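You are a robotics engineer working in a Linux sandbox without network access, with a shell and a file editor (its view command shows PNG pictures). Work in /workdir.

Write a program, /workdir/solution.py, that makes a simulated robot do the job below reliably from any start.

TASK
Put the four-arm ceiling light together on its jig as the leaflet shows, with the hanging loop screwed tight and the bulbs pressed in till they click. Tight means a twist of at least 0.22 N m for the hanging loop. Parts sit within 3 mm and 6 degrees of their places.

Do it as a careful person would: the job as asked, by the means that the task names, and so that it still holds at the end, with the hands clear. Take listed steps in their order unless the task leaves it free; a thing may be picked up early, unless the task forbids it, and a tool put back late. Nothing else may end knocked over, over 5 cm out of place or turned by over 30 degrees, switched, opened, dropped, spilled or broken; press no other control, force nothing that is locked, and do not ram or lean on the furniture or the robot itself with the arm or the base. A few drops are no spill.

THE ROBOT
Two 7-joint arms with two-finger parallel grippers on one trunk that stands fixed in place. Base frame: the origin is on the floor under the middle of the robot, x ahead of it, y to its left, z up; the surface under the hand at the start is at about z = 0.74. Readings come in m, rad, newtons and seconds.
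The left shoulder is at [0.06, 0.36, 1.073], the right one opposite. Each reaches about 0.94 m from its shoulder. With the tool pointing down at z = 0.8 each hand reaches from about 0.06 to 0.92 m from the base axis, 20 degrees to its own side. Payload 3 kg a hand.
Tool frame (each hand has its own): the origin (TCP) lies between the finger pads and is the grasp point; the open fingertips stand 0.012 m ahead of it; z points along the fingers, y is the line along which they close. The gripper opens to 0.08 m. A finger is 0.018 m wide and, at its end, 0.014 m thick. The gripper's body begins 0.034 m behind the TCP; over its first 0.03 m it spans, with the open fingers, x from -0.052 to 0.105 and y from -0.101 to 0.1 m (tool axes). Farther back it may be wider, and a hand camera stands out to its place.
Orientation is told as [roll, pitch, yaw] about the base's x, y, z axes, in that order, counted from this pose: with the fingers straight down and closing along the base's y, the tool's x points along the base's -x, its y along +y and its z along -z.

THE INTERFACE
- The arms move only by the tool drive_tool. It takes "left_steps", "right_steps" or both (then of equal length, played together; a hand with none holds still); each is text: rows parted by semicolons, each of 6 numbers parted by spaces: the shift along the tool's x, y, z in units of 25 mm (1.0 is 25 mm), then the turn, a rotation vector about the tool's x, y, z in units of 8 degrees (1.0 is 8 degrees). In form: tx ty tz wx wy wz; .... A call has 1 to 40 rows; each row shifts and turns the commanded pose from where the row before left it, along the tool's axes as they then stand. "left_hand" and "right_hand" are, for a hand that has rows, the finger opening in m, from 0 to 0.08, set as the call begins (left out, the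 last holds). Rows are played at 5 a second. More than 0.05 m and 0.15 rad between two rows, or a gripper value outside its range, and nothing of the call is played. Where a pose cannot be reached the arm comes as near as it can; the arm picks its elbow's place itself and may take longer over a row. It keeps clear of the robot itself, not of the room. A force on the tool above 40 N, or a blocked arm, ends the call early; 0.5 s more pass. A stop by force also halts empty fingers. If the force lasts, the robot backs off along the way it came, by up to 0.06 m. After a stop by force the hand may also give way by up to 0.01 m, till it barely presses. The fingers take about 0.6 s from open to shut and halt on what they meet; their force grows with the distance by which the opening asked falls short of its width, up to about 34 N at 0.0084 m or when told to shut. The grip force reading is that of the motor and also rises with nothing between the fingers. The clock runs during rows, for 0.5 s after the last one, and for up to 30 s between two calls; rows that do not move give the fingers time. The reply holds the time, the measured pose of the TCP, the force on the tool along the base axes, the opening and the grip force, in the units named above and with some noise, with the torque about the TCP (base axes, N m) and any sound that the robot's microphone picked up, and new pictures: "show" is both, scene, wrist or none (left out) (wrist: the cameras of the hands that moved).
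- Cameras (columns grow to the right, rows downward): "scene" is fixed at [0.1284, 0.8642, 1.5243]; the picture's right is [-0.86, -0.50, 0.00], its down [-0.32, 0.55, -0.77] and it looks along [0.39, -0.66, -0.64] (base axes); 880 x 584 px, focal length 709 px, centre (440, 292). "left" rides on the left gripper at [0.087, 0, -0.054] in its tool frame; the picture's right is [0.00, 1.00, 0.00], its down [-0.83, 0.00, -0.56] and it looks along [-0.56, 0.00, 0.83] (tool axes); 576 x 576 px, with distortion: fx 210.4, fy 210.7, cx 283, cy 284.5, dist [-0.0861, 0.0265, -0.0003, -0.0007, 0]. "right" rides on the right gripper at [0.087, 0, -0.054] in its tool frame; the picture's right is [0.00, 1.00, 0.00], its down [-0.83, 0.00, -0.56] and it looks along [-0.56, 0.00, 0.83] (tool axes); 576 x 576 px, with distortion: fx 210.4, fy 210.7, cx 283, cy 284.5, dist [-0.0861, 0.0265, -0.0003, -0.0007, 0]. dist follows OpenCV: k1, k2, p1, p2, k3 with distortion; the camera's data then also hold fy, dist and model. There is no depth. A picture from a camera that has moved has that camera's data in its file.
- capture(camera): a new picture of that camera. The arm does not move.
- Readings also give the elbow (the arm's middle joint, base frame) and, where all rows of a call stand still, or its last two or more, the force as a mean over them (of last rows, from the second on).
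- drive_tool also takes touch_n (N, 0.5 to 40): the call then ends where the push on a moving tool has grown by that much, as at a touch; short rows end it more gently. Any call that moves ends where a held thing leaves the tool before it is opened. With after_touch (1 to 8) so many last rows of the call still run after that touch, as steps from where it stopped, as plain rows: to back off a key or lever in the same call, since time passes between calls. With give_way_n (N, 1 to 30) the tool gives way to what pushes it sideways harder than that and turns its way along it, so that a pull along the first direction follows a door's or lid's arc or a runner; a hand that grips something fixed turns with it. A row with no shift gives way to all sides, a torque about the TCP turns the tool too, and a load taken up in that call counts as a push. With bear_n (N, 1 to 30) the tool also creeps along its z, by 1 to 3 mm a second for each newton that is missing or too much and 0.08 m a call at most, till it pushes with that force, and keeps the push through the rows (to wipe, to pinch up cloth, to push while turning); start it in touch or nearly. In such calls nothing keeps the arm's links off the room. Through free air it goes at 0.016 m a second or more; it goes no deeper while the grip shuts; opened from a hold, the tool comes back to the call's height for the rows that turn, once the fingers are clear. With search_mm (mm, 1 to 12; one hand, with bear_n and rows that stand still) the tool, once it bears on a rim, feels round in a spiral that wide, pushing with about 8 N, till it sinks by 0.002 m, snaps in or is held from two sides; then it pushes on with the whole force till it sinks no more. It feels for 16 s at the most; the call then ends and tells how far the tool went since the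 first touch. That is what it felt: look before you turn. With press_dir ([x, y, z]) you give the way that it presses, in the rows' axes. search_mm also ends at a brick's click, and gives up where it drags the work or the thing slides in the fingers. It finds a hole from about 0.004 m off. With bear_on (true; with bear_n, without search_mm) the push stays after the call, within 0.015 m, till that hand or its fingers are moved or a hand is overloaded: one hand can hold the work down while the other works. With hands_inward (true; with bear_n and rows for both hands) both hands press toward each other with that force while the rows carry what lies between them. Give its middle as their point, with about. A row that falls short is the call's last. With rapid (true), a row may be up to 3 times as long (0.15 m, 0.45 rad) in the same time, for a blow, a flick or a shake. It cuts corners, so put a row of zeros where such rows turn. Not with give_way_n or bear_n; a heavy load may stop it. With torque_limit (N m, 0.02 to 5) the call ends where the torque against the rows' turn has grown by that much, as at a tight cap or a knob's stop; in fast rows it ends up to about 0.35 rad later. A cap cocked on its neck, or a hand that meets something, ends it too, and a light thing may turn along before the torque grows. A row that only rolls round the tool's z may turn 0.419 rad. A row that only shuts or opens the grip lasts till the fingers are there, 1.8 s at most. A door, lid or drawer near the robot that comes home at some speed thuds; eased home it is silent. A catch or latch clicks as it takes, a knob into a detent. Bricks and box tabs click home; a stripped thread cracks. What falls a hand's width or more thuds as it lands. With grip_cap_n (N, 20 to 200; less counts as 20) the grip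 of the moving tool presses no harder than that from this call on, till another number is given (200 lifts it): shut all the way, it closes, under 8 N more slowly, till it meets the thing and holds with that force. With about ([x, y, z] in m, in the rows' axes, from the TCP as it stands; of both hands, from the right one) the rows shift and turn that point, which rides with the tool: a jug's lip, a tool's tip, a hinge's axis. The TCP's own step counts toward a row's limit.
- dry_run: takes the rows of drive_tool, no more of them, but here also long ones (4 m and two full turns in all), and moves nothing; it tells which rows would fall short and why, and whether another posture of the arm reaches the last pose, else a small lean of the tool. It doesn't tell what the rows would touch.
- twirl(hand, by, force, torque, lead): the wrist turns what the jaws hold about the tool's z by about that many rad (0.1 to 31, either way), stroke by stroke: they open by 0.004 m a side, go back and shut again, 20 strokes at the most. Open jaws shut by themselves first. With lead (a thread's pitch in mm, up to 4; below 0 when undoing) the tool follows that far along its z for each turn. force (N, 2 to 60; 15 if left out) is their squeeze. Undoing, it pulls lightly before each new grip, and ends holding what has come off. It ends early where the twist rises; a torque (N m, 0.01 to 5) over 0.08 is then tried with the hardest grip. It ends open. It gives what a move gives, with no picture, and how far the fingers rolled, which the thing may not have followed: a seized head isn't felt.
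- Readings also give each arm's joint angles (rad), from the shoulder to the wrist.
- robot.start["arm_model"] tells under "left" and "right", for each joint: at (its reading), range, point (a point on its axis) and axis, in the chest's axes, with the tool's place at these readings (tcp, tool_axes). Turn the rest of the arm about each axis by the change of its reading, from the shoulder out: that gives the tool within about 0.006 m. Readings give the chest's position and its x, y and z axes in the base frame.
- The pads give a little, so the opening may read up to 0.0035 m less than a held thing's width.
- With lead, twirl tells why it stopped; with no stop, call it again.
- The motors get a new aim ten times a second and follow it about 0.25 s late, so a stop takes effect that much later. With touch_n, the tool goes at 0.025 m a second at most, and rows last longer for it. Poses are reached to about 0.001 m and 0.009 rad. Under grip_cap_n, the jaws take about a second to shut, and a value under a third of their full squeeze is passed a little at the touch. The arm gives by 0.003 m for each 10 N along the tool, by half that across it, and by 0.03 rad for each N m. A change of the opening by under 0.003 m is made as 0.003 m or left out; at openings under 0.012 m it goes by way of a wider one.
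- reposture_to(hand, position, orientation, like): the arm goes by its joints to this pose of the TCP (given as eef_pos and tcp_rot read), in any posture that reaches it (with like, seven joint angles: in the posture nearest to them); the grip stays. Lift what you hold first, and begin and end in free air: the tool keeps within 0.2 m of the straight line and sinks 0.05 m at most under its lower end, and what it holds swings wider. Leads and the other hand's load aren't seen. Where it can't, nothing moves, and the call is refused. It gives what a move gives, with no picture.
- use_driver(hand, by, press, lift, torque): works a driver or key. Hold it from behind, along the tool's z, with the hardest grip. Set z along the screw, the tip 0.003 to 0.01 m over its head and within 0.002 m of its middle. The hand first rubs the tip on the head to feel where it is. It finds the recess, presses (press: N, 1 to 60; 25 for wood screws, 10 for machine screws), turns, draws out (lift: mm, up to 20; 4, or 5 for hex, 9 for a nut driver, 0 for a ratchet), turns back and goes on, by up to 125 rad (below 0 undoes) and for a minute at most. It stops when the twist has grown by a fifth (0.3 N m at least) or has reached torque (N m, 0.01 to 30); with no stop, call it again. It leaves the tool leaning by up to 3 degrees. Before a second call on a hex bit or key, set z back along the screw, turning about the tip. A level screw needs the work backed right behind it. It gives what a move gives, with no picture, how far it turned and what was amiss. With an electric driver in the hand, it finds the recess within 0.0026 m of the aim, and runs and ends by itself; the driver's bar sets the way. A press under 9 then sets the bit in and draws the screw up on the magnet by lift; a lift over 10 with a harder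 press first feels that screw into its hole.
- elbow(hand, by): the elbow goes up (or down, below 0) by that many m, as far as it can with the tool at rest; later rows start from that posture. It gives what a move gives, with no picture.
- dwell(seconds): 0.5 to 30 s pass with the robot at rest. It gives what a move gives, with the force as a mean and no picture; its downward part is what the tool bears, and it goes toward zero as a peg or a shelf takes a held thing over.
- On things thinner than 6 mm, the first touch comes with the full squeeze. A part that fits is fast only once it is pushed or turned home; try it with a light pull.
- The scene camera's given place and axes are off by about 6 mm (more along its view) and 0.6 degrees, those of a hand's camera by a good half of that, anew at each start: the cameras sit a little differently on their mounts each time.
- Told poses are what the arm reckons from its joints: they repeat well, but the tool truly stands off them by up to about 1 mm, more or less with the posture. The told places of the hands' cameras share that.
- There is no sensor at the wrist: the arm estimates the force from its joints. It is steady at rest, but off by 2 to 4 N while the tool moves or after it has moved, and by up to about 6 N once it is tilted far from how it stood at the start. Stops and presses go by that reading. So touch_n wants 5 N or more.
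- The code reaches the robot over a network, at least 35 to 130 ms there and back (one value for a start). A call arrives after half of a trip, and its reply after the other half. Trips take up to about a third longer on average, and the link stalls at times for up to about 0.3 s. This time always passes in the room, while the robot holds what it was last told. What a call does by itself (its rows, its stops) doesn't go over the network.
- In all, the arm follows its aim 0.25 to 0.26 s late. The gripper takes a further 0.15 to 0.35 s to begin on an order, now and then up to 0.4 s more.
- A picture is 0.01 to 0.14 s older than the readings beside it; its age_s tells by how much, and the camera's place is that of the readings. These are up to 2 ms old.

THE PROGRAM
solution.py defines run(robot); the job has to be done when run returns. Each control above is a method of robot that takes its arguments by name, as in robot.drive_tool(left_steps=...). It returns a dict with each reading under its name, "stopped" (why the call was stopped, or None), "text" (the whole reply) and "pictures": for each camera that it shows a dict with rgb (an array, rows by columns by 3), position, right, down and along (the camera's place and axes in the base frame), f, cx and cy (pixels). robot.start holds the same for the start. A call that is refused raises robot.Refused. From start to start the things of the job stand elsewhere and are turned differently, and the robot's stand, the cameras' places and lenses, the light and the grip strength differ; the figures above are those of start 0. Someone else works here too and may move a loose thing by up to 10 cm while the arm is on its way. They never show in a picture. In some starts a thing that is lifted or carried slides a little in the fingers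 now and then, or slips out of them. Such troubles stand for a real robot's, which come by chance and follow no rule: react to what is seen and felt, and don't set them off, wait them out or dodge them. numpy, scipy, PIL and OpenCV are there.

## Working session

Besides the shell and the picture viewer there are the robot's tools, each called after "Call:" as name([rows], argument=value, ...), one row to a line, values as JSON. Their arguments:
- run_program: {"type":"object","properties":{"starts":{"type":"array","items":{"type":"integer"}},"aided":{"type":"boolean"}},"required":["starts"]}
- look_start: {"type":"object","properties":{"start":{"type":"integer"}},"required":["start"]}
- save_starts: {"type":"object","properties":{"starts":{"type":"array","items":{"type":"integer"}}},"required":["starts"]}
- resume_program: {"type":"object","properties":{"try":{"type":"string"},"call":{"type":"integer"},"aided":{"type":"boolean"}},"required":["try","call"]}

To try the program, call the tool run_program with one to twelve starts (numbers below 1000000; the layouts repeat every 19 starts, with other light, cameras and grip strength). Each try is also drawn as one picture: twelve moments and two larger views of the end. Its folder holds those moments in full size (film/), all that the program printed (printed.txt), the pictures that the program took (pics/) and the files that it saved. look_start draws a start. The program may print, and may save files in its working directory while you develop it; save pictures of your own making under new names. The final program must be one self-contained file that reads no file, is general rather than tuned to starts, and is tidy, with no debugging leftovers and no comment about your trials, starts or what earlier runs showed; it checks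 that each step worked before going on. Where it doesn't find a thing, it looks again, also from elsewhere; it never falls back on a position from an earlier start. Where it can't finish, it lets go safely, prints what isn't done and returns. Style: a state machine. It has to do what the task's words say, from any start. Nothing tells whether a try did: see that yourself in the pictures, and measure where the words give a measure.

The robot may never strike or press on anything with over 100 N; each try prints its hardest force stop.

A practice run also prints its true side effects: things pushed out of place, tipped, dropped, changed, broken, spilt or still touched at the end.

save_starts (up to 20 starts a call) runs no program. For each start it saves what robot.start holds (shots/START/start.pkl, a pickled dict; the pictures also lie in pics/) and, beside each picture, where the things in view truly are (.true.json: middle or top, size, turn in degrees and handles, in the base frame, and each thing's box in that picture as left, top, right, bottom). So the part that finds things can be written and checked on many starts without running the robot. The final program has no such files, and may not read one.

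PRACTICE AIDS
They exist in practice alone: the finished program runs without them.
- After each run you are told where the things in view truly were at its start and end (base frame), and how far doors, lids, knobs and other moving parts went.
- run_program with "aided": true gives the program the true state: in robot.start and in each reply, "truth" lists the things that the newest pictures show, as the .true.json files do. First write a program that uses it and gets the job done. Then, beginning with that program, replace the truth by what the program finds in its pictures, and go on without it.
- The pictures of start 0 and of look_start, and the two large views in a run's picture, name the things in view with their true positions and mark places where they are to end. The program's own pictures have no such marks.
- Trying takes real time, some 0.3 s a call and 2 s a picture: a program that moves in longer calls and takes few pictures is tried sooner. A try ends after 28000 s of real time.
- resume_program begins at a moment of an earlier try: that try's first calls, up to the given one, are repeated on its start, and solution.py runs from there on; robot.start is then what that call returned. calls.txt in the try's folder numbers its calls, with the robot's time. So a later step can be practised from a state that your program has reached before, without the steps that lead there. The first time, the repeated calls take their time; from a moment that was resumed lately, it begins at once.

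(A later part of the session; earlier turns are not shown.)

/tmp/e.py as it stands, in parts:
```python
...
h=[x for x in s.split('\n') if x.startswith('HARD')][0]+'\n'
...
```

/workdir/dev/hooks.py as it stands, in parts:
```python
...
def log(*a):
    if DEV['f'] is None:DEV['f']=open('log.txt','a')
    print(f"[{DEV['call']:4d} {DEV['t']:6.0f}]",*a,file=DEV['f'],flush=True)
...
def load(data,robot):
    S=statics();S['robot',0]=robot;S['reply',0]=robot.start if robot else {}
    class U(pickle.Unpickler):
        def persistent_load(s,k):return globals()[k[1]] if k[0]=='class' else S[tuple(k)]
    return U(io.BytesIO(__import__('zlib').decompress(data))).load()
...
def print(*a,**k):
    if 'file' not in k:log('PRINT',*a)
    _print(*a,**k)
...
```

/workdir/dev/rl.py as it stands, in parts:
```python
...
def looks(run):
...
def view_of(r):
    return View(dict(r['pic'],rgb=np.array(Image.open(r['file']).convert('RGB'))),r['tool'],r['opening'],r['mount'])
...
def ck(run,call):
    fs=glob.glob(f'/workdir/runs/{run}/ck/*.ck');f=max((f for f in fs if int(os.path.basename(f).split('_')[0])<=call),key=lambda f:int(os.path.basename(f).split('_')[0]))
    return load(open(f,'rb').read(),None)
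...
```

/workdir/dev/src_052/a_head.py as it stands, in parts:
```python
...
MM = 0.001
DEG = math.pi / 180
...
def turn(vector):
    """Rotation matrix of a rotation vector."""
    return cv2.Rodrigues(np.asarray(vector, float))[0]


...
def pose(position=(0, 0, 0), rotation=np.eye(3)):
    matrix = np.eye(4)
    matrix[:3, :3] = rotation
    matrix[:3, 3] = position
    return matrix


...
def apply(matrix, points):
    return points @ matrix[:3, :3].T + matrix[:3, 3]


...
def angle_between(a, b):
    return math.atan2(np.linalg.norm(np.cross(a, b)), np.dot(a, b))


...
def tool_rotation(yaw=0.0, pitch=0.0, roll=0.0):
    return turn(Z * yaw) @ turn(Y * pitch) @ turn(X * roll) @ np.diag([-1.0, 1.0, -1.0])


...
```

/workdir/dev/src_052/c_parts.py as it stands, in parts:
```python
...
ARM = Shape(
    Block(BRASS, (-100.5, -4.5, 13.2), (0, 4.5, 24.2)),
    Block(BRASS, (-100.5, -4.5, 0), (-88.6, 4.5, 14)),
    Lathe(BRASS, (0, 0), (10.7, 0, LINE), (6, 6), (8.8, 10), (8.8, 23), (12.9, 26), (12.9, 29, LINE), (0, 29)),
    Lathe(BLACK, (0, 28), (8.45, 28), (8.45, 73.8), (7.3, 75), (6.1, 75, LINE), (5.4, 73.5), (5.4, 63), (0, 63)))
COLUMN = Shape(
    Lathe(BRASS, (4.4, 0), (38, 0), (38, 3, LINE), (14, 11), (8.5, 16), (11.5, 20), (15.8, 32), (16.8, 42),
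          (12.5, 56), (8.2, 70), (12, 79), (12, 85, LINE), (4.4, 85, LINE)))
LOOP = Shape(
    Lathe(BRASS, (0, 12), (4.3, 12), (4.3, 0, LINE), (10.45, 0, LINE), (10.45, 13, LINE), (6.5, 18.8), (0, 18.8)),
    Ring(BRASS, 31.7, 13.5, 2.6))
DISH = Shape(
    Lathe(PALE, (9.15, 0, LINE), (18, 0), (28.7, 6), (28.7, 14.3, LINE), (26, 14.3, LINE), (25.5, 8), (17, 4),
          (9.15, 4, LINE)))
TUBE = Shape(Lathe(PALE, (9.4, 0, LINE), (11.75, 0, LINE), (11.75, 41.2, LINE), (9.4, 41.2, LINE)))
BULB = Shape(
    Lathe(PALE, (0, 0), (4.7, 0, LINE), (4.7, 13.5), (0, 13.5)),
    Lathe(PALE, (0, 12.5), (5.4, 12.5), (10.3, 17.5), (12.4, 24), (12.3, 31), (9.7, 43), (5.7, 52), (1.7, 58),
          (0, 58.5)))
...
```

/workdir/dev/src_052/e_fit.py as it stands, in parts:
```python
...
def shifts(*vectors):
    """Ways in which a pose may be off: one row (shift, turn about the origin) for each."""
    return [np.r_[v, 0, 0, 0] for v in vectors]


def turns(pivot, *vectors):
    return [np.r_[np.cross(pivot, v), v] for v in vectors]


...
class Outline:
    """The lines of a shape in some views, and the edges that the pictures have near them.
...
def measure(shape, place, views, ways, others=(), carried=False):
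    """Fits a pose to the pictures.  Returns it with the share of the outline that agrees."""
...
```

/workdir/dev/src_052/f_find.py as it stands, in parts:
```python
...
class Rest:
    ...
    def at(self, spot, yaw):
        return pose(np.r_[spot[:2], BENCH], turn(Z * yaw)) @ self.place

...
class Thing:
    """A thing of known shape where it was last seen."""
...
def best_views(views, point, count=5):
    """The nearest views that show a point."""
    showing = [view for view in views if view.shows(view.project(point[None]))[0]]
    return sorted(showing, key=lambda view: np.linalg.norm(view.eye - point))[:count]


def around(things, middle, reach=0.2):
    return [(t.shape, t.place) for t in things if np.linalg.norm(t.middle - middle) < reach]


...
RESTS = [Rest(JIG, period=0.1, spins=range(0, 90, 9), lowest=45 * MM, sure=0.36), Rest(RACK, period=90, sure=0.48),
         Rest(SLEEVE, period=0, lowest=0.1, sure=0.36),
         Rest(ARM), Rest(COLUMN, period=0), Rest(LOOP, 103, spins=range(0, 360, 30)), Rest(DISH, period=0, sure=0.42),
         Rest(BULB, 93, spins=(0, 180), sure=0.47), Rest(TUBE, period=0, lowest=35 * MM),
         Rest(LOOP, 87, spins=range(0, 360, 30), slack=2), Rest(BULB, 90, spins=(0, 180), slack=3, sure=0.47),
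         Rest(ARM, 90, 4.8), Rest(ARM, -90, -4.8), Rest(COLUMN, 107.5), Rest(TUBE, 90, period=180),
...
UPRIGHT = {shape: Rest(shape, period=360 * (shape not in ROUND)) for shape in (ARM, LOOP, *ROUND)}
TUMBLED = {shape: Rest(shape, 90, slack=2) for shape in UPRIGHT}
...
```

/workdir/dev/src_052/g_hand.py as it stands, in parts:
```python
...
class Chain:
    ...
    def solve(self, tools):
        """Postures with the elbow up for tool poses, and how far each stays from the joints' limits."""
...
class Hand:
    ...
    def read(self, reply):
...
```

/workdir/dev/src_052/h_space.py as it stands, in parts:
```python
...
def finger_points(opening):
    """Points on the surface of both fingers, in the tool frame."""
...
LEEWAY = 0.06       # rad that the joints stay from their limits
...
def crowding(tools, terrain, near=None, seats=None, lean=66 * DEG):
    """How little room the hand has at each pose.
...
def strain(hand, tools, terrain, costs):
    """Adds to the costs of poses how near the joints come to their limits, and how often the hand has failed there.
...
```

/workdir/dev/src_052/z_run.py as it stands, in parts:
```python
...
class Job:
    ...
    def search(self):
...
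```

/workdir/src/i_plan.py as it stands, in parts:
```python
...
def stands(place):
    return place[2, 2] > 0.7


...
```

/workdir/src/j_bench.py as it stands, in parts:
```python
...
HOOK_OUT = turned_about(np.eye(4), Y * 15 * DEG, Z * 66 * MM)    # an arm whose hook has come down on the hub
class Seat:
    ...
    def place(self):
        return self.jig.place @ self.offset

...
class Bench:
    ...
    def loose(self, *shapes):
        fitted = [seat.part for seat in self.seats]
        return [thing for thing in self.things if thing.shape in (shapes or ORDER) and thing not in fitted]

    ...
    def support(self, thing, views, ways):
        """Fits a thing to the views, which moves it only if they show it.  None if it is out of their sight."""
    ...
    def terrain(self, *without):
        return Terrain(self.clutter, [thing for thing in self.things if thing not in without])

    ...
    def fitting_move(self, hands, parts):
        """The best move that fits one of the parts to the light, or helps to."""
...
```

View /workdir/dev/a.png

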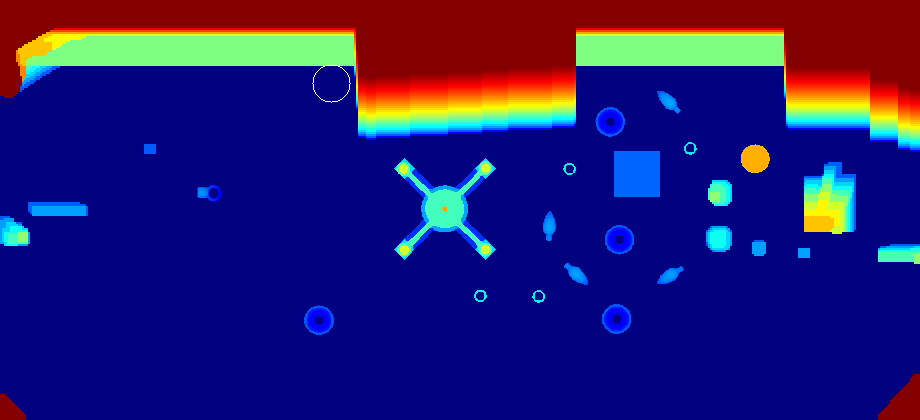

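```bash
cd /workdir && cat > dev/y2.py <<'E'
exec(open('/workdir/dev/rl.py').read())
L=looks('053_start153')
ims=[]
for c in (157,159,161,163):
    r=L[c];v=view_of(r);ims.append(np.array(Image.fromarray(v.rgb).rotate(180)))
Image.fromarray(np.vstack([np.hstack(ims[:2]),np.hstack(ims[2:])])).save('dev/b.png')
E
python dev/y2.py; python - <<'E'
import pickle
s=pickle.load(open('/workdir/shots/0/start.pkl','rb'))
import numpy as np
np.set_printoptions(precision=3,suppress=True)
m=s['arm_model']['left']
for k in m: print(k,np.array(m[k]))
E
```

```text
at [ 0.037 -0.112  0.056  2.052  0.006  1.201  0.09 ]
range [[-2.862  2.862]
 [-1.728  1.728]
 [-2.862  2.862]
 [ 0.105  3.037]
 [-2.862  2.862]
 [-0.576  3.124]
 [-3.648  2.077]]
point [[0.06  0.36  0.   ]
 [0.06  0.36  0.   ]
 [0.025 0.361 0.314]
 [0.106 0.354 0.323]
 [0.493 0.318 0.261]
 [0.493 0.318 0.261]
 [0.58  0.31  0.154]]
axis [[ 0.     0.    -1.   ]
 [ 0.037  0.999  0.   ]
 [ 0.111 -0.004 -0.994]
 [ 0.093  0.996  0.006]
 [-0.929  0.084  0.361]
 [ 0.09   0.996  0.   ]
 [-0.    -0.     1.   ]]
slides [False False False False False False False]
tcp [0.58  0.31  0.054]
tool_axes [[-1.  0. -0.]
 [ 0.  1.  0.]
 [ 0.  0. -1.]]
```

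View /workdir/dev/b.png

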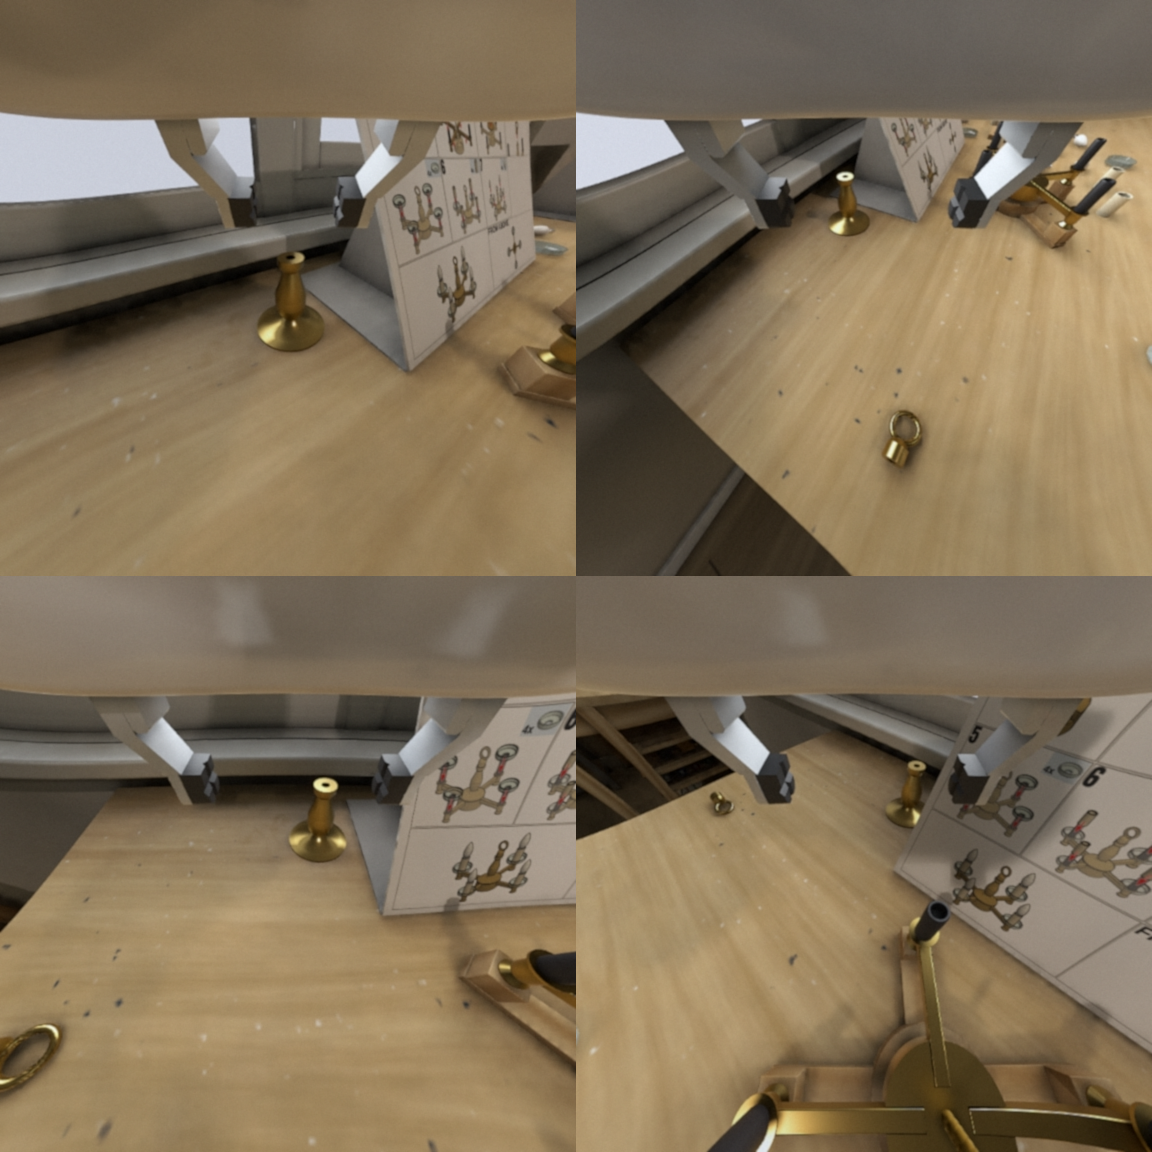

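```bash
cd /workdir && cat > dev/y3.py <<'E'
import glob,re,numpy as np
rows=[];n=0
for f in sorted(glob.glob('runs/0[3-5]*_start*/log.txt')):
    L=open(f).read().split('\n');n+=1;seen=0
    for i,l in enumerate(L):
        m=re.search(r'support (\w+) \[\s*([-\d.]+)\s+([-\d.]+)\s+([-\d.]+)\s*\] (0\.\d+|None) ERR \[\s*([-\d.]+)\s+([-\d.]+)',l)
        if m and any('APPROACH' in x for x in L[max(0,i-3):i]) and 'support' not in L[i-1]:
            dx,dy=float(m[6]),float(m[7])
            if np.hypot(dx,dy)>15:
                x,y=float(m[2]),float(m[3]);rows.append((f.split('/')[1],m[1],x,y,x-dx,y-dy,np.hypot(dx,dy),l[:12]))
print(n,len(rows))
for r in rows[-70:]:print(r[0],r[1],*[round(v) for v in r[2:7]],r[7])
E
python dev/y3.py
```

```text
132 186
044_start112 BULB 660 -119 666 -317 199 [ 540   1656
044_start113 BULB 621 -212 754 -277 148 [ 532   1612
044_start114 BULB 828 -336 717 -185 187 [ 534   1667
044_start114 BULB 663 -79 719 -187 122 [ 548   1704
044_start115 BULB 916 -417 783 -50 390 [ 731   2261
044_start115 BULB 660 -220 618 -51 174 [ 750   2332
044_start115 BULB 433 -123 620 -52 200 [ 768   2382
044_start115 BULB 440 -51 620 -52 180 [ 786   2432
044_start116 BULB 651 -143 763 -188 121 [ 536   1582
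044_start117 BULB 729 -406 731 -202 203 [ 711   2080
044_start117 BULB 399 -379 568 -199 247 [ 730   2149
044_start118 BULB 752 -163 567 50 282 [ 692   2095
044_start118 BULB 680 -98 568 49 185 [ 705   2126
044_start119 BULB 712 -427 731 -203 225 [ 780   2476
044_start119 BULB 378 -361 568 -198 250 [ 797   2543
047_start123 BULB 640 -140 619 -383 244 [  49    237
048_start124 BULB 732 -190 584 -267 167 [  58    246
048_start124 BULB 622 -461 584 -268 196 [ 546   1613
048_start125 BULB 800 -438 660 -483 147 [ 470   1384
048_start125 BULB 701 -260 658 -482 226 [ 484   1421
049_start128 BULB 658 -120 731 -52 100 [ 489   1472
049_start128 BULB 459 182 569 -49 256 [ 507   1540
049_start129 BULB 814 -66 780 48 118 [ 514   1564
049_start130 BULB 713 -216 694 -395 180 [ 516   1569
049_start131 BULB 519 -160 667 -316 215 [ 467   1404
049_start132 BULB 622 -211 754 -277 148 [ 401   1244
049_start133 BULB 830 -337 717 -185 189 [ 420   1264
049_start133 BULB 582 -198 719 -185 138 [ 434   1304
049_start134 BULB 916 -416 781 -50 390 [ 507   1557
049_start134 BULB 664 -221 618 -51 176 [ 526   1636
049_start136 BULB 729 -406 732 -201 205 [ 514   1515
049_start136 BULB 399 -381 568 -199 249 [ 533   1584
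049_start137 BULB 750 -164 568 49 281 [ 624   1944
049_start137 BULB 680 -98 568 48 184 [ 637   1975
049_start138 BULB 713 -425 732 -203 223 [ 521   1625
049_start138 BULB 381 -359 570 -200 247 [ 540   1696
049_start146 BULB 694 -366 617 -1 374 [ 557   1620
049_start146 BULB 619 -240 618 0 241 [ 574   1684
052_start139 BULB 772 -109 732 98 211 [ 504   1497
052_start139 BULB 480 -119 568 98 235 [ 521   1560
052_start140 BULB 803 -467 902 -430 105 [ 469   1387
052_start140 BULB 580 -339 568 -100 239 [ 487   1457
052_start141 BULB 811 -188 816 -268 80 [ 500   1641
052_start141 BULB 680 -241 814 -266 136 [ 514   1679
052_start142 BULB 640 -140 619 -383 244 [  44    212
052_start143 BULB 732 -192 584 -267 166 [  45    214
052_start143 BULB 400 139 619 -150 362 [ 534   1648
052_start144 BULB 801 -439 660 -483 148 [ 493   1472
052_start144 BULB 702 -261 658 -482 226 [ 507   1510
052_start145 BULB 532 -450 503 -363 92 [ 443   1334
052_start147 BULB 658 -119 737 -134 80 [  45    218
052_start147 BULB 338 -120 570 -49 243 [ 563   1783
052_start148 BULB 813 -65 779 48 118 [ 486   1466
052_start149 BULB 714 -215 695 -394 180 [ 612   1873
052_start150 BULB 750 -76 859 -193 160 [ 608   1958
052_start150 BULB 520 -160 667 -315 214 [ 622   1993
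052_start151 BULB 622 -212 754 -277 147 [ 411   1292
053_start152 BULB 828 -337 717 -185 188 [ 404   1199
053_start152 BULB 637 -104 717 -187 115 [ 422   1264
053_start153 COLUMN 892 287 954 255 70 [ 157    531
053_start154 BULB 651 -142 763 -188 121 [ 432   1294
053_start155 BULB 729 -406 731 -201 205 [ 517   1479
053_start155 BULB 399 -380 570 -199 248 [ 536   1550
053_start156 COLUMN 402 486 419 433 56 [ 147    525
053_start157 COLUMN 874 252 869 316 64 [ 161    579
053_start157 BULB 713 -425 733 -202 224 [ 538   1630
053_start158 BULB 772 -109 731 98 210 [ 508   1519
053_start158 BULB 479 -120 567 100 236 [ 525   1582
053_start159 BULB 802 -466 902 -430 106 [ 454   1287
053_start159 BULB 440 19 568 -102 176 [ 474   1363
```

```bash
cd /workdir && cat > dev/y3.py <<'E'
import glob,re,numpy as np
rows=[];n=0
for f in sorted(glob.glob('runs/0[3-5]*_start*/log.txt')):
    L=open(f).read().split('\n');n+=1;seen=0
    for i,l in enumerate(L):
        m=re.search(r'support (\w+) \[\s*([-\d.]+)\s+([-\d.]+)\s+([-\d.]+)\s*\] (0\.\d+|None) ERR \[\s*([-\d.]+)\s+([-\d.]+)',l)
        if m and any('APPROACH' in x for x in L[max(0,i-3):i]) and 'support' not in L[i-1] and m[5]!='None' and float(m[5])<.33:
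            dx,dy=float(m[6]),float(m[7])
            if np.hypot(dx,dy)>15:
                x,y=float(m[2]),float(m[3]);rows.append((f.split('/')[1],m[1],x,y,x-dx,y-dy,np.hypot(dx,dy),l[:12]))
print(n,len(rows))
for r in rows:print(r[0],r[1],*[round(v) for v in r[2:7]],r[7],round(np.hypot(r[4]-60,abs(r[5])-360)))
E
python dev/y3.py; cat dev/truth.txt | head -5 | cut -c1-300; python - <<'E'
import glob,json,numpy as np,collections
P=collections.defaultdict(list)
for d in sorted(glob.glob('/workdir/shots/*')):
    s=set()
    for f in glob.glob(d+'/pics/*.true.json'):
        j=json.load(open(f))
        for t in (j if isinstance(j,list) else j.get('things',[])):
            p=t.get('middle') or t.get('top')
            s.add((t['name'],tuple(np.round(p,3))))
    for n,p in s:P[n].append(p)
for n,p in P.items():
    p=np.array(p);print(n,len(p),np.sort(p[:,0])[::-1][:12].round(2))
E
```

```text
132 18
030_start41 DISH 620 -238 570 -277 63 [  53    240 517
030_start54 COLUMN 352 186 357 99 87 [ 164    555 395
032_start52 DISH 520 -172 596 -214 87 [ 313    981 556
034_start58 TUBE 525 -157 493 -152 32 [ 394   1282 480
036_start85 ARM 691 293 685 276 18 [ 179    660 631
036_start85 COLUMN 616 93 603 112 23 [ 300   1076 597
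036_start90 DISH 706 -212 653 -202 54 [ 439   1353 614
036_start92 TUBE 577 49 555 96 52 [  72    287 561
036_start93 COLUMN 861 539 908 491 67 [ 201    730 858
042_start100 DISH 456 -432 369 -457 90 [ 364   1136 324
042_start101 TUBE 705 -294 741 -351 67 [ 431   1323 681
042_start105 ARM 685 121 714 97 38 [ 199    688 705
042_start96 COLUMN 892 288 878 336 50 [ 260    912 818
042_start98 TUBE 440 -139 446 -64 75 [ 633   2003 486
044_start109 TUBE 526 -45 509 34 80 [ 102    410 555
053_start153 COLUMN 892 287 954 255 70 [ 157    531 900
053_start156 COLUMN 402 486 419 433 56 [ 147    525 366
053_start157 COLUMN 874 252 869 316 64 [ 161    579 810
--- 0
   brass column [0.695, 0.382, 0.783] [0.076, 0.076, 0.085] 11.0 0 [0.74, 0.825] {}
   candle bulb [0.718, -0.186, 0.752] [0.025, 0.025, 0.056] 100.0 89 [0.734, 0.77] {}
   candle bulb [0.731, -0.009, 0.752] [0.025, 0.025, 0.056] 118.0 94 [0.735, 0.769] {}
   candle bulb [0.883, -0.138, 0.752] [0.025, 0.025, 0.056] -10.0 94 [0.735, 0.769] {}Traceback (most recent call last):
  File "<stdin>", line 9, in <module>
    return _wrapfunc(a, 'round', decimals=decimals, out=out)
    return _wrapit(obj, method, *args, **kwds)
    result = getattr(arr, method)(*args, **kwds)
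TypeError: unsupported operand type(s) for *: 'NoneType' and 'float'
```

```bash
cd /workdir && cat > dev/y1.py <<'E'
exec(open('/workdir/dev/rl.py').read())
job=ck('053_start153',223)[0]
b=job.bench;col=b.loose(COLUMN)[0]
T=b.terrain(col);h=job.hands[0]
for ahead in (0,5):
  for pitch in (-85,-75,-65,-55,-45,45,50,55,60,65,70,75,80,85):
    ys=np.arange(0,360,4)
    tools=np.array([pose(apply(col.place,Z*.079),tool_rotation(y*DEG,pitch*DEG))@pose(-Z*ahead*MM) for y in ys])
    c=crowding(tools,T,finger_points(.036),lean=math.pi)
    ang,lee=h.chain.solve(tools)
    s=strain(h,tools,T,c)
    print(ahead,pitch,'reach',[int(y) for y in ys[lee>LEEWAY]],'ok',[(int(y),round(v,1)) for y,v in zip(ys[s<np.inf],s[s<np.inf])])
E
python dev/y1.py
```

```text
0 -85 reach [320, 324, 328, 332, 336, 340] ok []
0 -75 reach [320, 324, 328, 332, 336] ok []
0 -65 reach [12, 16, 20, 24, 28, 320, 324, 328, 332, 336] ok []
0 -55 reach [8, 12, 16, 20, 24, 324, 328, 332, 336, 340] ok []
0 -45 reach [0, 4, 8, 12, 16, 328, 332, 336, 340, 344, 348, 352, 356] ok []
0 45 reach [168, 172, 176, 180, 184, 188, 192, 196] ok []
0 50 reach [144, 148, 152, 184, 188, 192, 196, 200] ok []
0 55 reach [144, 148, 152, 156, 160, 188, 192, 196, 200, 204] ok []
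0 60 reach [140, 144, 148, 152, 156, 188, 192, 196, 200, 204] ok [(140, np.float64(9.8)), (144, np.float64(20.2))]
0 65 reach [140, 144, 148, 152, 156, 192, 196, 200, 204, 208] ok [(144, np.float64(20.1))]
0 70 reach [140, 144, 148, 152, 156, 192, 196, 200, 204, 208] ok [(144, np.float64(6.5))]
0 75 reach [140, 144, 148, 152, 156, 188, 192, 196, 200, 204, 208] ok [(144, np.float64(6.4))]
0 80 reach [140, 144, 148, 152, 156, 160, 188, 192, 196, 200, 204, 208] ok [(144, np.float64(19.8))]
0 85 reach [140, 144, 148, 152, 156, 160, 188, 192, 196, 200, 204] ok []
5 -85 reach [8, 316, 320, 324, 328, 332, 336, 340] ok []
5 -75 reach [316, 320, 324, 328, 332, 336, 340] ok []
5 -65 reach [8, 12, 16, 20, 24, 28, 32, 316, 320, 324, 328, 332, 336, 340] ok []
5 -55 reach [8, 12, 16, 20, 24, 28, 320, 324, 328, 332, 336] ok [(320, np.float64(2.7)), (324, np.float64(5.6))]
5 -45 reach [0, 4, 8, 12, 16, 20, 24, 324, 328, 332, 336, 340, 344, 348, 352, 356] ok []
5 45 reach [168, 172, 176, 180, 184, 188, 192, 196, 200, 204] ok []
5 50 reach [140, 144, 148, 152, 188, 192, 196, 200, 204] ok [(140, np.float64(7.2)), (144, np.float64(19.3))]
5 55 reach [140, 144, 148, 152, 156, 188, 192, 196, 200, 204, 208] ok [(140, np.float64(2.7)), (144, np.float64(5.6))]
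5 60 reach [136, 140, 144, 148, 152, 156, 188, 192, 196, 200, 204, 208] ok [(136, np.float64(5.3)), (140, np.float64(3.3)), (144, np.float64(3.1))]
5 65 reach [136, 140, 144, 148, 152, 156, 160, 188, 192, 196, 200, 204, 208, 212] ok [(136, np.float64(20.5)), (140, np.float64(5.7)), (144, np.float64(3.0)), (148, np.float64(5.5))]
5 70 reach [136, 140, 144, 148, 152, 156, 160, 188, 192, 196, 200, 204, 208, 212] ok [(140, np.float64(5.7)), (144, np.float64(2.1)), (148, np.float64(5.2))]
5 75 reach [136, 140, 144, 148, 152, 156, 160, 184, 188, 192, 196, 200, 204, 208, 212] ok [(140, np.float64(19.1)), (144, np.float64(2.1)), (148, np.float64(5.1))]
5 80 reach [136, 140, 144, 148, 152, 156, 160, 188, 192, 196, 200, 204, 208] ok [(140, np.float64(19.1)), (144, np.float64(5.4)), (148, np.float64(18.6))]
5 85 reach [136, 140, 144, 148, 152, 156, 160, 188, 192, 196, 200, 204, 208] ok [(144, np.float64(5.4))]
```

```bash
cd /workdir && cat src/e_fit.py | sed -n 1,114p | grep -n "class\|def" ; grep -n "class Rest" -A62 src/f_find.py
```

```text
5:def shifts(*vectors):
10:def turns(pivot, *vectors):
14:def moved(matrix, twist):
19:class Outline:
26:    def __init__(self, shape, place, views, others=(), carried=False):
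48:    def edges(self, reach):
66:    def best_match(self, ways):
72:        chance = np.random.default_rng(0)
84:    def nearest_edges(self, reach):
89:    def support(self):
97:def measure(shape, place, views, ways, others=(), carried=False):
10:class Rest:
11-    """One way in which a shape rests on the bench.
12-
13-    tilt, roll: degrees by which its axis leans from the vertical, and by which it is turned about that axis.
14-    period: the turn about the vertical after which it looks the same (0 if it is round).
15-    spins: turns about the vertical that its colours alone cannot tell apart.
16-    lowest: the height from which its colour stands out against the bench.
17-    slack: how freely its height and slope may vary, as when it is propped on something.
18-    sure: the share of its outline that the pictures must show.
19-    raised: the height of what it stands on."""
20-
21-    def __init__(self, shape, tilt=0, roll=0, period=360, spins=(0,), lowest=0.0, slack=None, sure=0.45, raised=0.0):
22-        self.shape, self.period, self.spins, self.sure = shape, period * DEG, spins, sure
23-        self.slack = float(tilt != 0) if slack is None else slack
24-        self.place = pose(rotation=turn(X * tilt * DEG) @ turn(Z * roll * DEG))
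25-        corner = apply(self.place, shape.points)[:, 2].min() if tilt else 0
26-        self.place[:3, 3] = np.r_[-apply(self.place, shape.middle)[:2], raised - corner]
27-        self.probes = self.pick_probes(LAYERS[LAYERS > lowest])
28-
29-    def pick_probes(self, layers):
30-        """For each of its colours, points on the layers that should have it and points that should not."""
31-        ticks = np.arange(-self.shape.radius - 9 * MM, self.shape.radius + 9 * MM, 2 * MM)
32-        points = np.stack(np.meshgrid(ticks, ticks, layers), -1).reshape(-1, 3)
33-        own = apply(inverse(self.place), points)
34-        away = self.shape.distance(own)
35-        plan = apply(self.place, self.shape.points[self.shape.colours != WOOD])[:, :2]
36-        aside = cKDTree(plan).query(points[:, :2])[0] > 3.5 * MM
37-        chance, probes = np.random.default_rng(0), []
38-        for colour in {solid.colour for solid in self.shape.solids} - {WOOD}:
39-            near = np.min([s.distance(own) for s in self.shape.solids if s.colour == colour], 0)
40-            inside = points[(near < -0.6 * MM) & (away > -8 * MM) & (away < 0)]
41-            outside = points[aside & (near > 4 * MM) & (near < 10 * MM)]
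42-            probes.append((colour, *[chance.permutation(p)[:60] for p in (inside, outside)]))
43-        return probes
44-
45-    def at(self, spot, yaw):
46-        return pose(np.r_[spot[:2], BENCH], turn(Z * yaw)) @ self.place
47-
48-    def ways(self, place, off, slack=1.0):
49-        """The ways in which a pose of this rest may be wrong, if it is known to about off."""
50-        middle, slack = apply(place, self.shape.middle), slack * self.slack
51-        ways = shifts(X * off, Y * off)
52-        if self.period:
53-            ways += turns(middle, Z * off / self.shape.radius)
54-        if slack:
55-            level_axes = [unit(np.cross(Z, place[:3, 2]))] if abs(place[2, 2]) < 0.7 else [X, Y]
56-            ways += shifts(Z * slack * MM) + turns(middle, *np.array(level_axes) * slack * 4 * DEG)
57-            ways += turns(middle, place[:3, 2] * slack ** 2 * 2 * DEG) if self.shape in (ARM, LOOP) else []
58-        return ways
59-
60-
61-class Thing:
62-    """A thing of known shape where it was last seen."""
63-
64-    def __init__(self, rest, place, score=0.0):
65-        self.rest, self.shape, self.place, self.score = rest, rest.shape, place, score
66-        self.set_aside = 0      # how often it has been put down elsewhere
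67-
68-    @property
69-    def middle(self):
70-        return apply(self.place, self.shape.middle)
71-
72-    @property
```

```bash
cd /workdir && sed -n 72,110p src/f_find.py; cat > dev/y4.py <<'E'
exec(open('/workdir/dev/rl.py').read())
import time
job=ck('053_start153',223)[0]
b=job.bench
for t in b.loose():b.things.remove(t)
for h in job.hands:h.failures=[]
which=sys.argv[1:]
rng=np.random.default_rng(1)
for shape,name,ys in ((COLUMN,'col',(.25,.28,.36,.46,.56)),(ARM,'arm',(.28,.36,.46,.56)),(LOOP,'loop',(.24,.28,.36,.46,.56)),(DISH,'dish',(-.28,-.36,-.46,.28)),(TUBE,'tube',(-.27,-.3,-.36,-.46,.28)),(BULB,'bulb',(-.27,-.3,-.36,-.46,.28))):
    if name not in which:continue
    rest=UPRIGHT[shape] if shape not in (LOOP,BULB) else [r for r in RESTS if r.shape is shape and not stands(r.place)][0]
    for x in (.90,.92,.94,.955,.97):
        out=[];t0=time.time()
        for y in ys:
            for yaw in ([0] if shape in (COLUMN,DISH,TUBE) else rng.uniform(0,6.28)+np.array([0,1.05,2.1])*(1 if shape is not ARM else 2)):
                th=Thing(rest,rest.at([x,y],yaw));b.things.append(th)
                m=b.fitting_move(job.hands,[th]);b.things.remove(th)
                out.append('  --  ' if m.thing is None else f'{type(m.grip).__name__[0]}{min(m.cost,99):5.1f}')
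            out.append('|')
        print(name,x,' '.join(out),round(time.time()-t0),flush=True)
E
(timeout 550 python dev/y4.py col dish tube arm > dev/o1 2>&1 &) ; timeout 550 python dev/y4.py loop bulb > dev/o2 2>&1; sleep 5; cat dev/o1 dev/o2
```

```text
    @property
    def sure(self):
        return self.score > self.rest.sure

    def overlaps(self, other, share, gap=2 * MM):
        if np.linalg.norm(self.middle - other.middle) > self.shape.radius + other.shape.radius:
            return False
        return any(np.mean(b.shape.distance(apply(inverse(b.place) @ a.place, a.shape.points)) < gap) > share
                   for a, b in ((self, other), (other, self)))

    def floats(self, others):
        """Whether nothing would hold it up where it is."""
        high = apply(self.place, self.shape.points)[:, 2].min() > BENCH + 0.025
        return high and not any(self.overlaps(other, 0, 4 * MM) for other in others)


def agreement(views, depths, low, high, heights, cell):
    """Layer by layer over a grid: the mean colours of the views that see each point, and their weight."""
    grid = np.stack(np.meshgrid(*[np.arange(a, b, cell) for a, b in zip(low, high)], [0], indexing="ij"), -1)
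    grid = grid[:, :, 0].astype(np.float32)
    for height in heights:
        grid[..., 2] = BENCH + height
        total, weights = np.zeros((*grid.shape[:2], 4), np.float32), np.zeros(grid.shape[:2], np.float32)
        for view, depth in zip(views, depths):
            bounds = np.clip((view.eye[:2, None] + [-0.6, 0.6] - np.c_[low]) / cell, 0, None).astype(int)
            area = slice(*bounds[0]), slice(*bounds[1])
            uv, offset = view.project(grid[area]), grid[area] - view.eye.astype(np.float32)
            square = np.einsum("ijk,ijk->ij", offset, offset)
            weight = (sample(depth, uv, cv2.INTER_NEAREST) ** 2 > square) / (1 + (square / 0.2) ** 4)
            total[area] += sample(view.colours, uv) * weight[..., None]
            weights[area] += weight
        yield total / (weights[..., None] + 0.02), weights


class Layers:
    """The colours that the views agree on over a part of the bench, apart from the known things."""

    RIM = 48    # cells added round the grid

col 0.9 G  1.3 | G  0.9 | G  0.8 | G  0.8 | G  1.1 | 2
col 0.92 G  1.8 | G  1.3 | G  1.0 | G  1.1 | G  1.2 | 1
col 0.94 G  7.8 | G  2.9 | G  1.1 | G  1.2 | G  2.5 | 2
col 0.955   --   | P 30.0 | G 17.3 | G 17.5 |   --   | 4
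col 0.97   --   |   --   |   --   |   --   |   --   | 3
Traceback (most recent call last):
  File "/workdir/dev/y4.py", line 17, in <module>
    m=b.fitting_move(job.hands,[th]);b.things.remove(th)
  File "/workdir/src/j_bench.py", line 245, in fitting_move
    direct = cheapest([direct, plan_fitting(hands, thing, self.open_seats(thing.shape), self.terrain(thing))])
                               ~~~~~~~~~~~~^^^^^^^^^^^^^^^^^^^^^^^^^^^^^^^^^^^^^^^^^^^^^^^^^^^^^^^^^^^^^^^^^
  File "/workdir/src/i_plan.py", line 252, in plan_fitting
    cost, k, goal, seat = best_seating(hand, thing.shape, [(m.cost, m.hold) for m in own], seats, terrain)
                          ~~~~~~~~~~~~^^^^^^^^^^^^^^^^^^^^^^^^^^^^^^^^^^^^^^^^^^^^^^^^^^^^^^^^^^^^^^^^^^^^
  File "/workdir/src/i_plan.py", line 237, in best_seating
    costs = crowding(tools, terrain, seats=np.array([goal[:3, 3] for _, goal, _ in ways]))
  File "/workdir/src/h_space.py", line 145, in crowding
    cost = np.where(tools[:, 2, 2] <= -math.cos(lean), 0.0, np.inf)
                    ~~~~~^^^^^^^^^
IndexError: too many indices for array: array is 1-dimensional, but 3 were indexed
loop 0.9 D 13.1 D 10.4 D 14.1 | D 11.6 G  1.2 D  7.9 | G  1.2 G  1.3 G  4.4 | G  3.8 G  1.4 G  1.3 | G  1.6 G  4.8 G  4.5 | 34
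loop 0.92 D 17.5 D 14.1 D 32.4 | D 13.3 D 12.4 G  1.9 | G  4.2 G  4.9 G  1.9 | G  5.1 P  8.6 G  4.4 |   --   G  2.9 G  1.9 | 34
loop 0.94   --     --   D 13.0 | D 16.9   --   D 20.4 | G  2.4 G  6.1 P 10.4 | P 12.3 D 15.9 G  3.9 | G  4.3   --     --   | 41
loop 0.955   --     --     --   | D  9.0 D 16.9   --   | D 13.9   --   P 14.0 | G  4.9 G  5.6   --   |   --     --     --   | 18
loop 0.97   --     --     --   |   --     --     --   |   --     --     --   |   --     --     --   |   --     --     --   | 7
bulb 0.9 D 11.6 D 10.2 D 13.4 | G  7.0 D  8.3 G  0.8 | G  1.7 G  3.3 G  3.4 | G  1.5 G  4.1 G  5.0 | D 10.7 G  1.4 G  8.2 | 50
bulb 0.92 D 15.9 D 15.9 D 10.8 | G  6.5 G  3.9 D 10.2 | G  3.7 G  4.0 G  4.8 | G  3.6 G  4.4 G  3.3 | D  9.0 D 11.6 D 13.8 | 69
bulb 0.94 D 13.1 D 17.4 D 15.7 | D 15.1 D 13.1 D  9.6 | G  6.4 G  3.0 D  8.8 | D 14.1 D  9.5 D 12.5 | D 12.9 D 12.0 D 16.8 | 90
bulb 0.955 D 39.3 D 17.5   --   | D 13.3 D 23.3 D 18.1 | D 15.3 D 10.8 D 15.6 | G 10.2 D 22.9 D 15.2 | D 20.3 D 23.3 G 10.2 | 47
bulb 0.97   --     --     --   |   --     --     --   |   --     --     --   |   --     --     --   |   --     --     --   | 6
```

```bash
cd /workdir && grep -h "hook out" runs/0[3-5]*/log.txt | cut -c1-120 | head -40; grep -l "hook out" runs/0[3-5]*/log.txt; grep -n "hook_out" -B2 -A8 dev/hooks.py | head -50
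```

```text
[ 116    393] NOTE hook out ERR [ 0.3 -0.9  1.1] tilt 14.1/14 dyaw 0.3
[  91    336] NOTE hook out ERR [-0.8  2.8 -0.8] tilt 18.2/19 dyaw -0.5
[ 110    401] NOTE hook out ERR [ 0.5 -0.2  0.2] tilt 13.9/14 dyaw 0.0
[ 211    672] NOTE hook out ERR [-0.  -0.6  0.4] tilt 13.5/13 dyaw -0.1
[ 117    455] NOTE hook out ERR [ 1.4 -1.2 -0.3] tilt 18.1/21 dyaw -2.2
[ 163    554] NOTE hook out ERR [-6.3 -2.3 11.6] tilt 10.8/0 dyaw -2.6
runs/047_start120/log.txt
runs/047_start121/log.txt
runs/047_start122/log.txt
runs/047_start123/log.txt
runs/053_start153/log.txt
156-    return r
157-Job.hangs_level=hangs_level
158:wrapm(Bench,'hook_out',lambda b,r,t,v:r and log('NOTE hook out',vs_truth(ARM,t.place)))
159-wrapm(Bench,'askew',lambda b,r,tol:log('  NOTE askew',tol*1e3,[(t.middle[:2]*1e3,s*1e3) for t,s in r],'|',np.array([[(x.part.place-x.place)[:3,3]@a.place[:3,1]*1e3 for x in b.seats if x.under is a and x.part] for a in b.seats[:4]] if not b.open_seats() else []).tolist().__repr__()[:0],' '.join('%.0f:'%(heading(a.place[:3,0])/DEG)+','.join('%.1f'%((x.part.place-x.place)[:3,3]@a.place[:3,1]*1e3) for x in b.seats if x.under is a and x.part) for a in b.seats[:4])))
160-def _crept(h,r,way,by):
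161-    log('  NOTE creep by %.1f'%(by*1e3),'aim-tool',(h.aim-h.tool)[:2,3]*1e3,'F',h.force)
162-    if FAULT.get('pull'):
163-        z,f,aim=h.tool[2,3],h.force[2],h.aim
164-        h.drive([shifted(h.aim,Z*3*MM)],stride=.001,rest=3);log('  NOTE pull dz %.1f dF %.1f'%((h.tool[2,3]-z)*1e3,h.force[2]-f));h.drive([aim],stride=.001,rest=2)
165-wrapm(Hand,'creep',_crept)
166-ASKEW=FAULT.get('askew',ASKEW*1e3)*MM
```

```bash
cd /workdir && cat > dev/y5.py <<'E'
exec(open('/workdir/dev/rl.py').read())
import re
def margins(b,thing,views):
    others = around([o for o in b.things if o is not thing], thing.middle)
    starts = [thing.place @ pose(rotation=turn(Z * yaw * DEG)) @ HOOK_OUT for yaw in (-6, 0, 6)]
    fits = [measure(ARM, s, views, TUMBLED[ARM].ways(s, 2.5 * MM, 0.3), others) for s in starts]
    p,s=max(fits,key=lambda f:f[1])
    s0=Outline(ARM, thing.place, views, others).support()
    ways = shifts(X*MM,Y*MM,Z*MM)+turns(thing.place[:3,3],X*DEG,Y*DEG,Z*DEG)
    p1,s1=measure(ARM,thing.place,views,ways,others)
    return f'hook {s:.2f} (tilt {angle_between(Z,p[:3,2])/DEG:.0f}) asis {s0:.2f} refit {s1:.2f} d {min(np.linalg.norm(v.eye-thing.middle) for v in views):.2f}'
L=looks('053_start153');job=ck('053_start153',157)[0];b=job.bench
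views=[view_of(L[c]) for c in (159,161,163)]
for s in b.seats[:4]:print(margins(b,s.part,best_views(views,s.part.middle,3)))
for run in ('047_start120','047_start121','047_start122','047_start123'):
    L=looks(run)
    for l in open(f'runs/{run}/log.txt'):
        if 'hook out' in l:
            c=int(l[1:5]);job=ck(run,c-1)[0];b=job.bench
            th=job.move.thing;seat=job.move.seat
            if seat is None:print('no seat',run,c);continue
            th.rest,th.place=UPRIGHT[ARM],seat.place
            if th not in b.things:b.things.append(th)
            print(run,c,margins(b,th,[view_of(L[max(k for k in L if k<=c)])]))
E
python dev/y5.py 2>&1 | tail -20
```

```text
hook 0.36 (tilt 11) asis 0.35 refit 0.65 d 0.18
hook 0.30 (tilt 16) asis 0.47 refit 0.63 d 0.18
hook 0.28 (tilt 14) asis 0.62 refit 0.68 d 0.57
hook 0.41 (tilt 12) asis 0.49 refit 0.71 d 0.22
047_start120 116 hook 0.69 (tilt 14) asis 0.37 refit 0.58 d 0.16
047_start121 91 hook 0.51 (tilt 18) asis 0.24 refit 0.37 d 0.14
047_start122 110 hook 0.72 (tilt 15) asis 0.25 refit 0.35 d 0.14
047_start122 211 hook 0.75 (tilt 14) asis 0.16 refit 0.21 d 0.15
047_start123 117 hook 0.48 (tilt 18) asis 0.21 refit 0.31 d 0.12
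```

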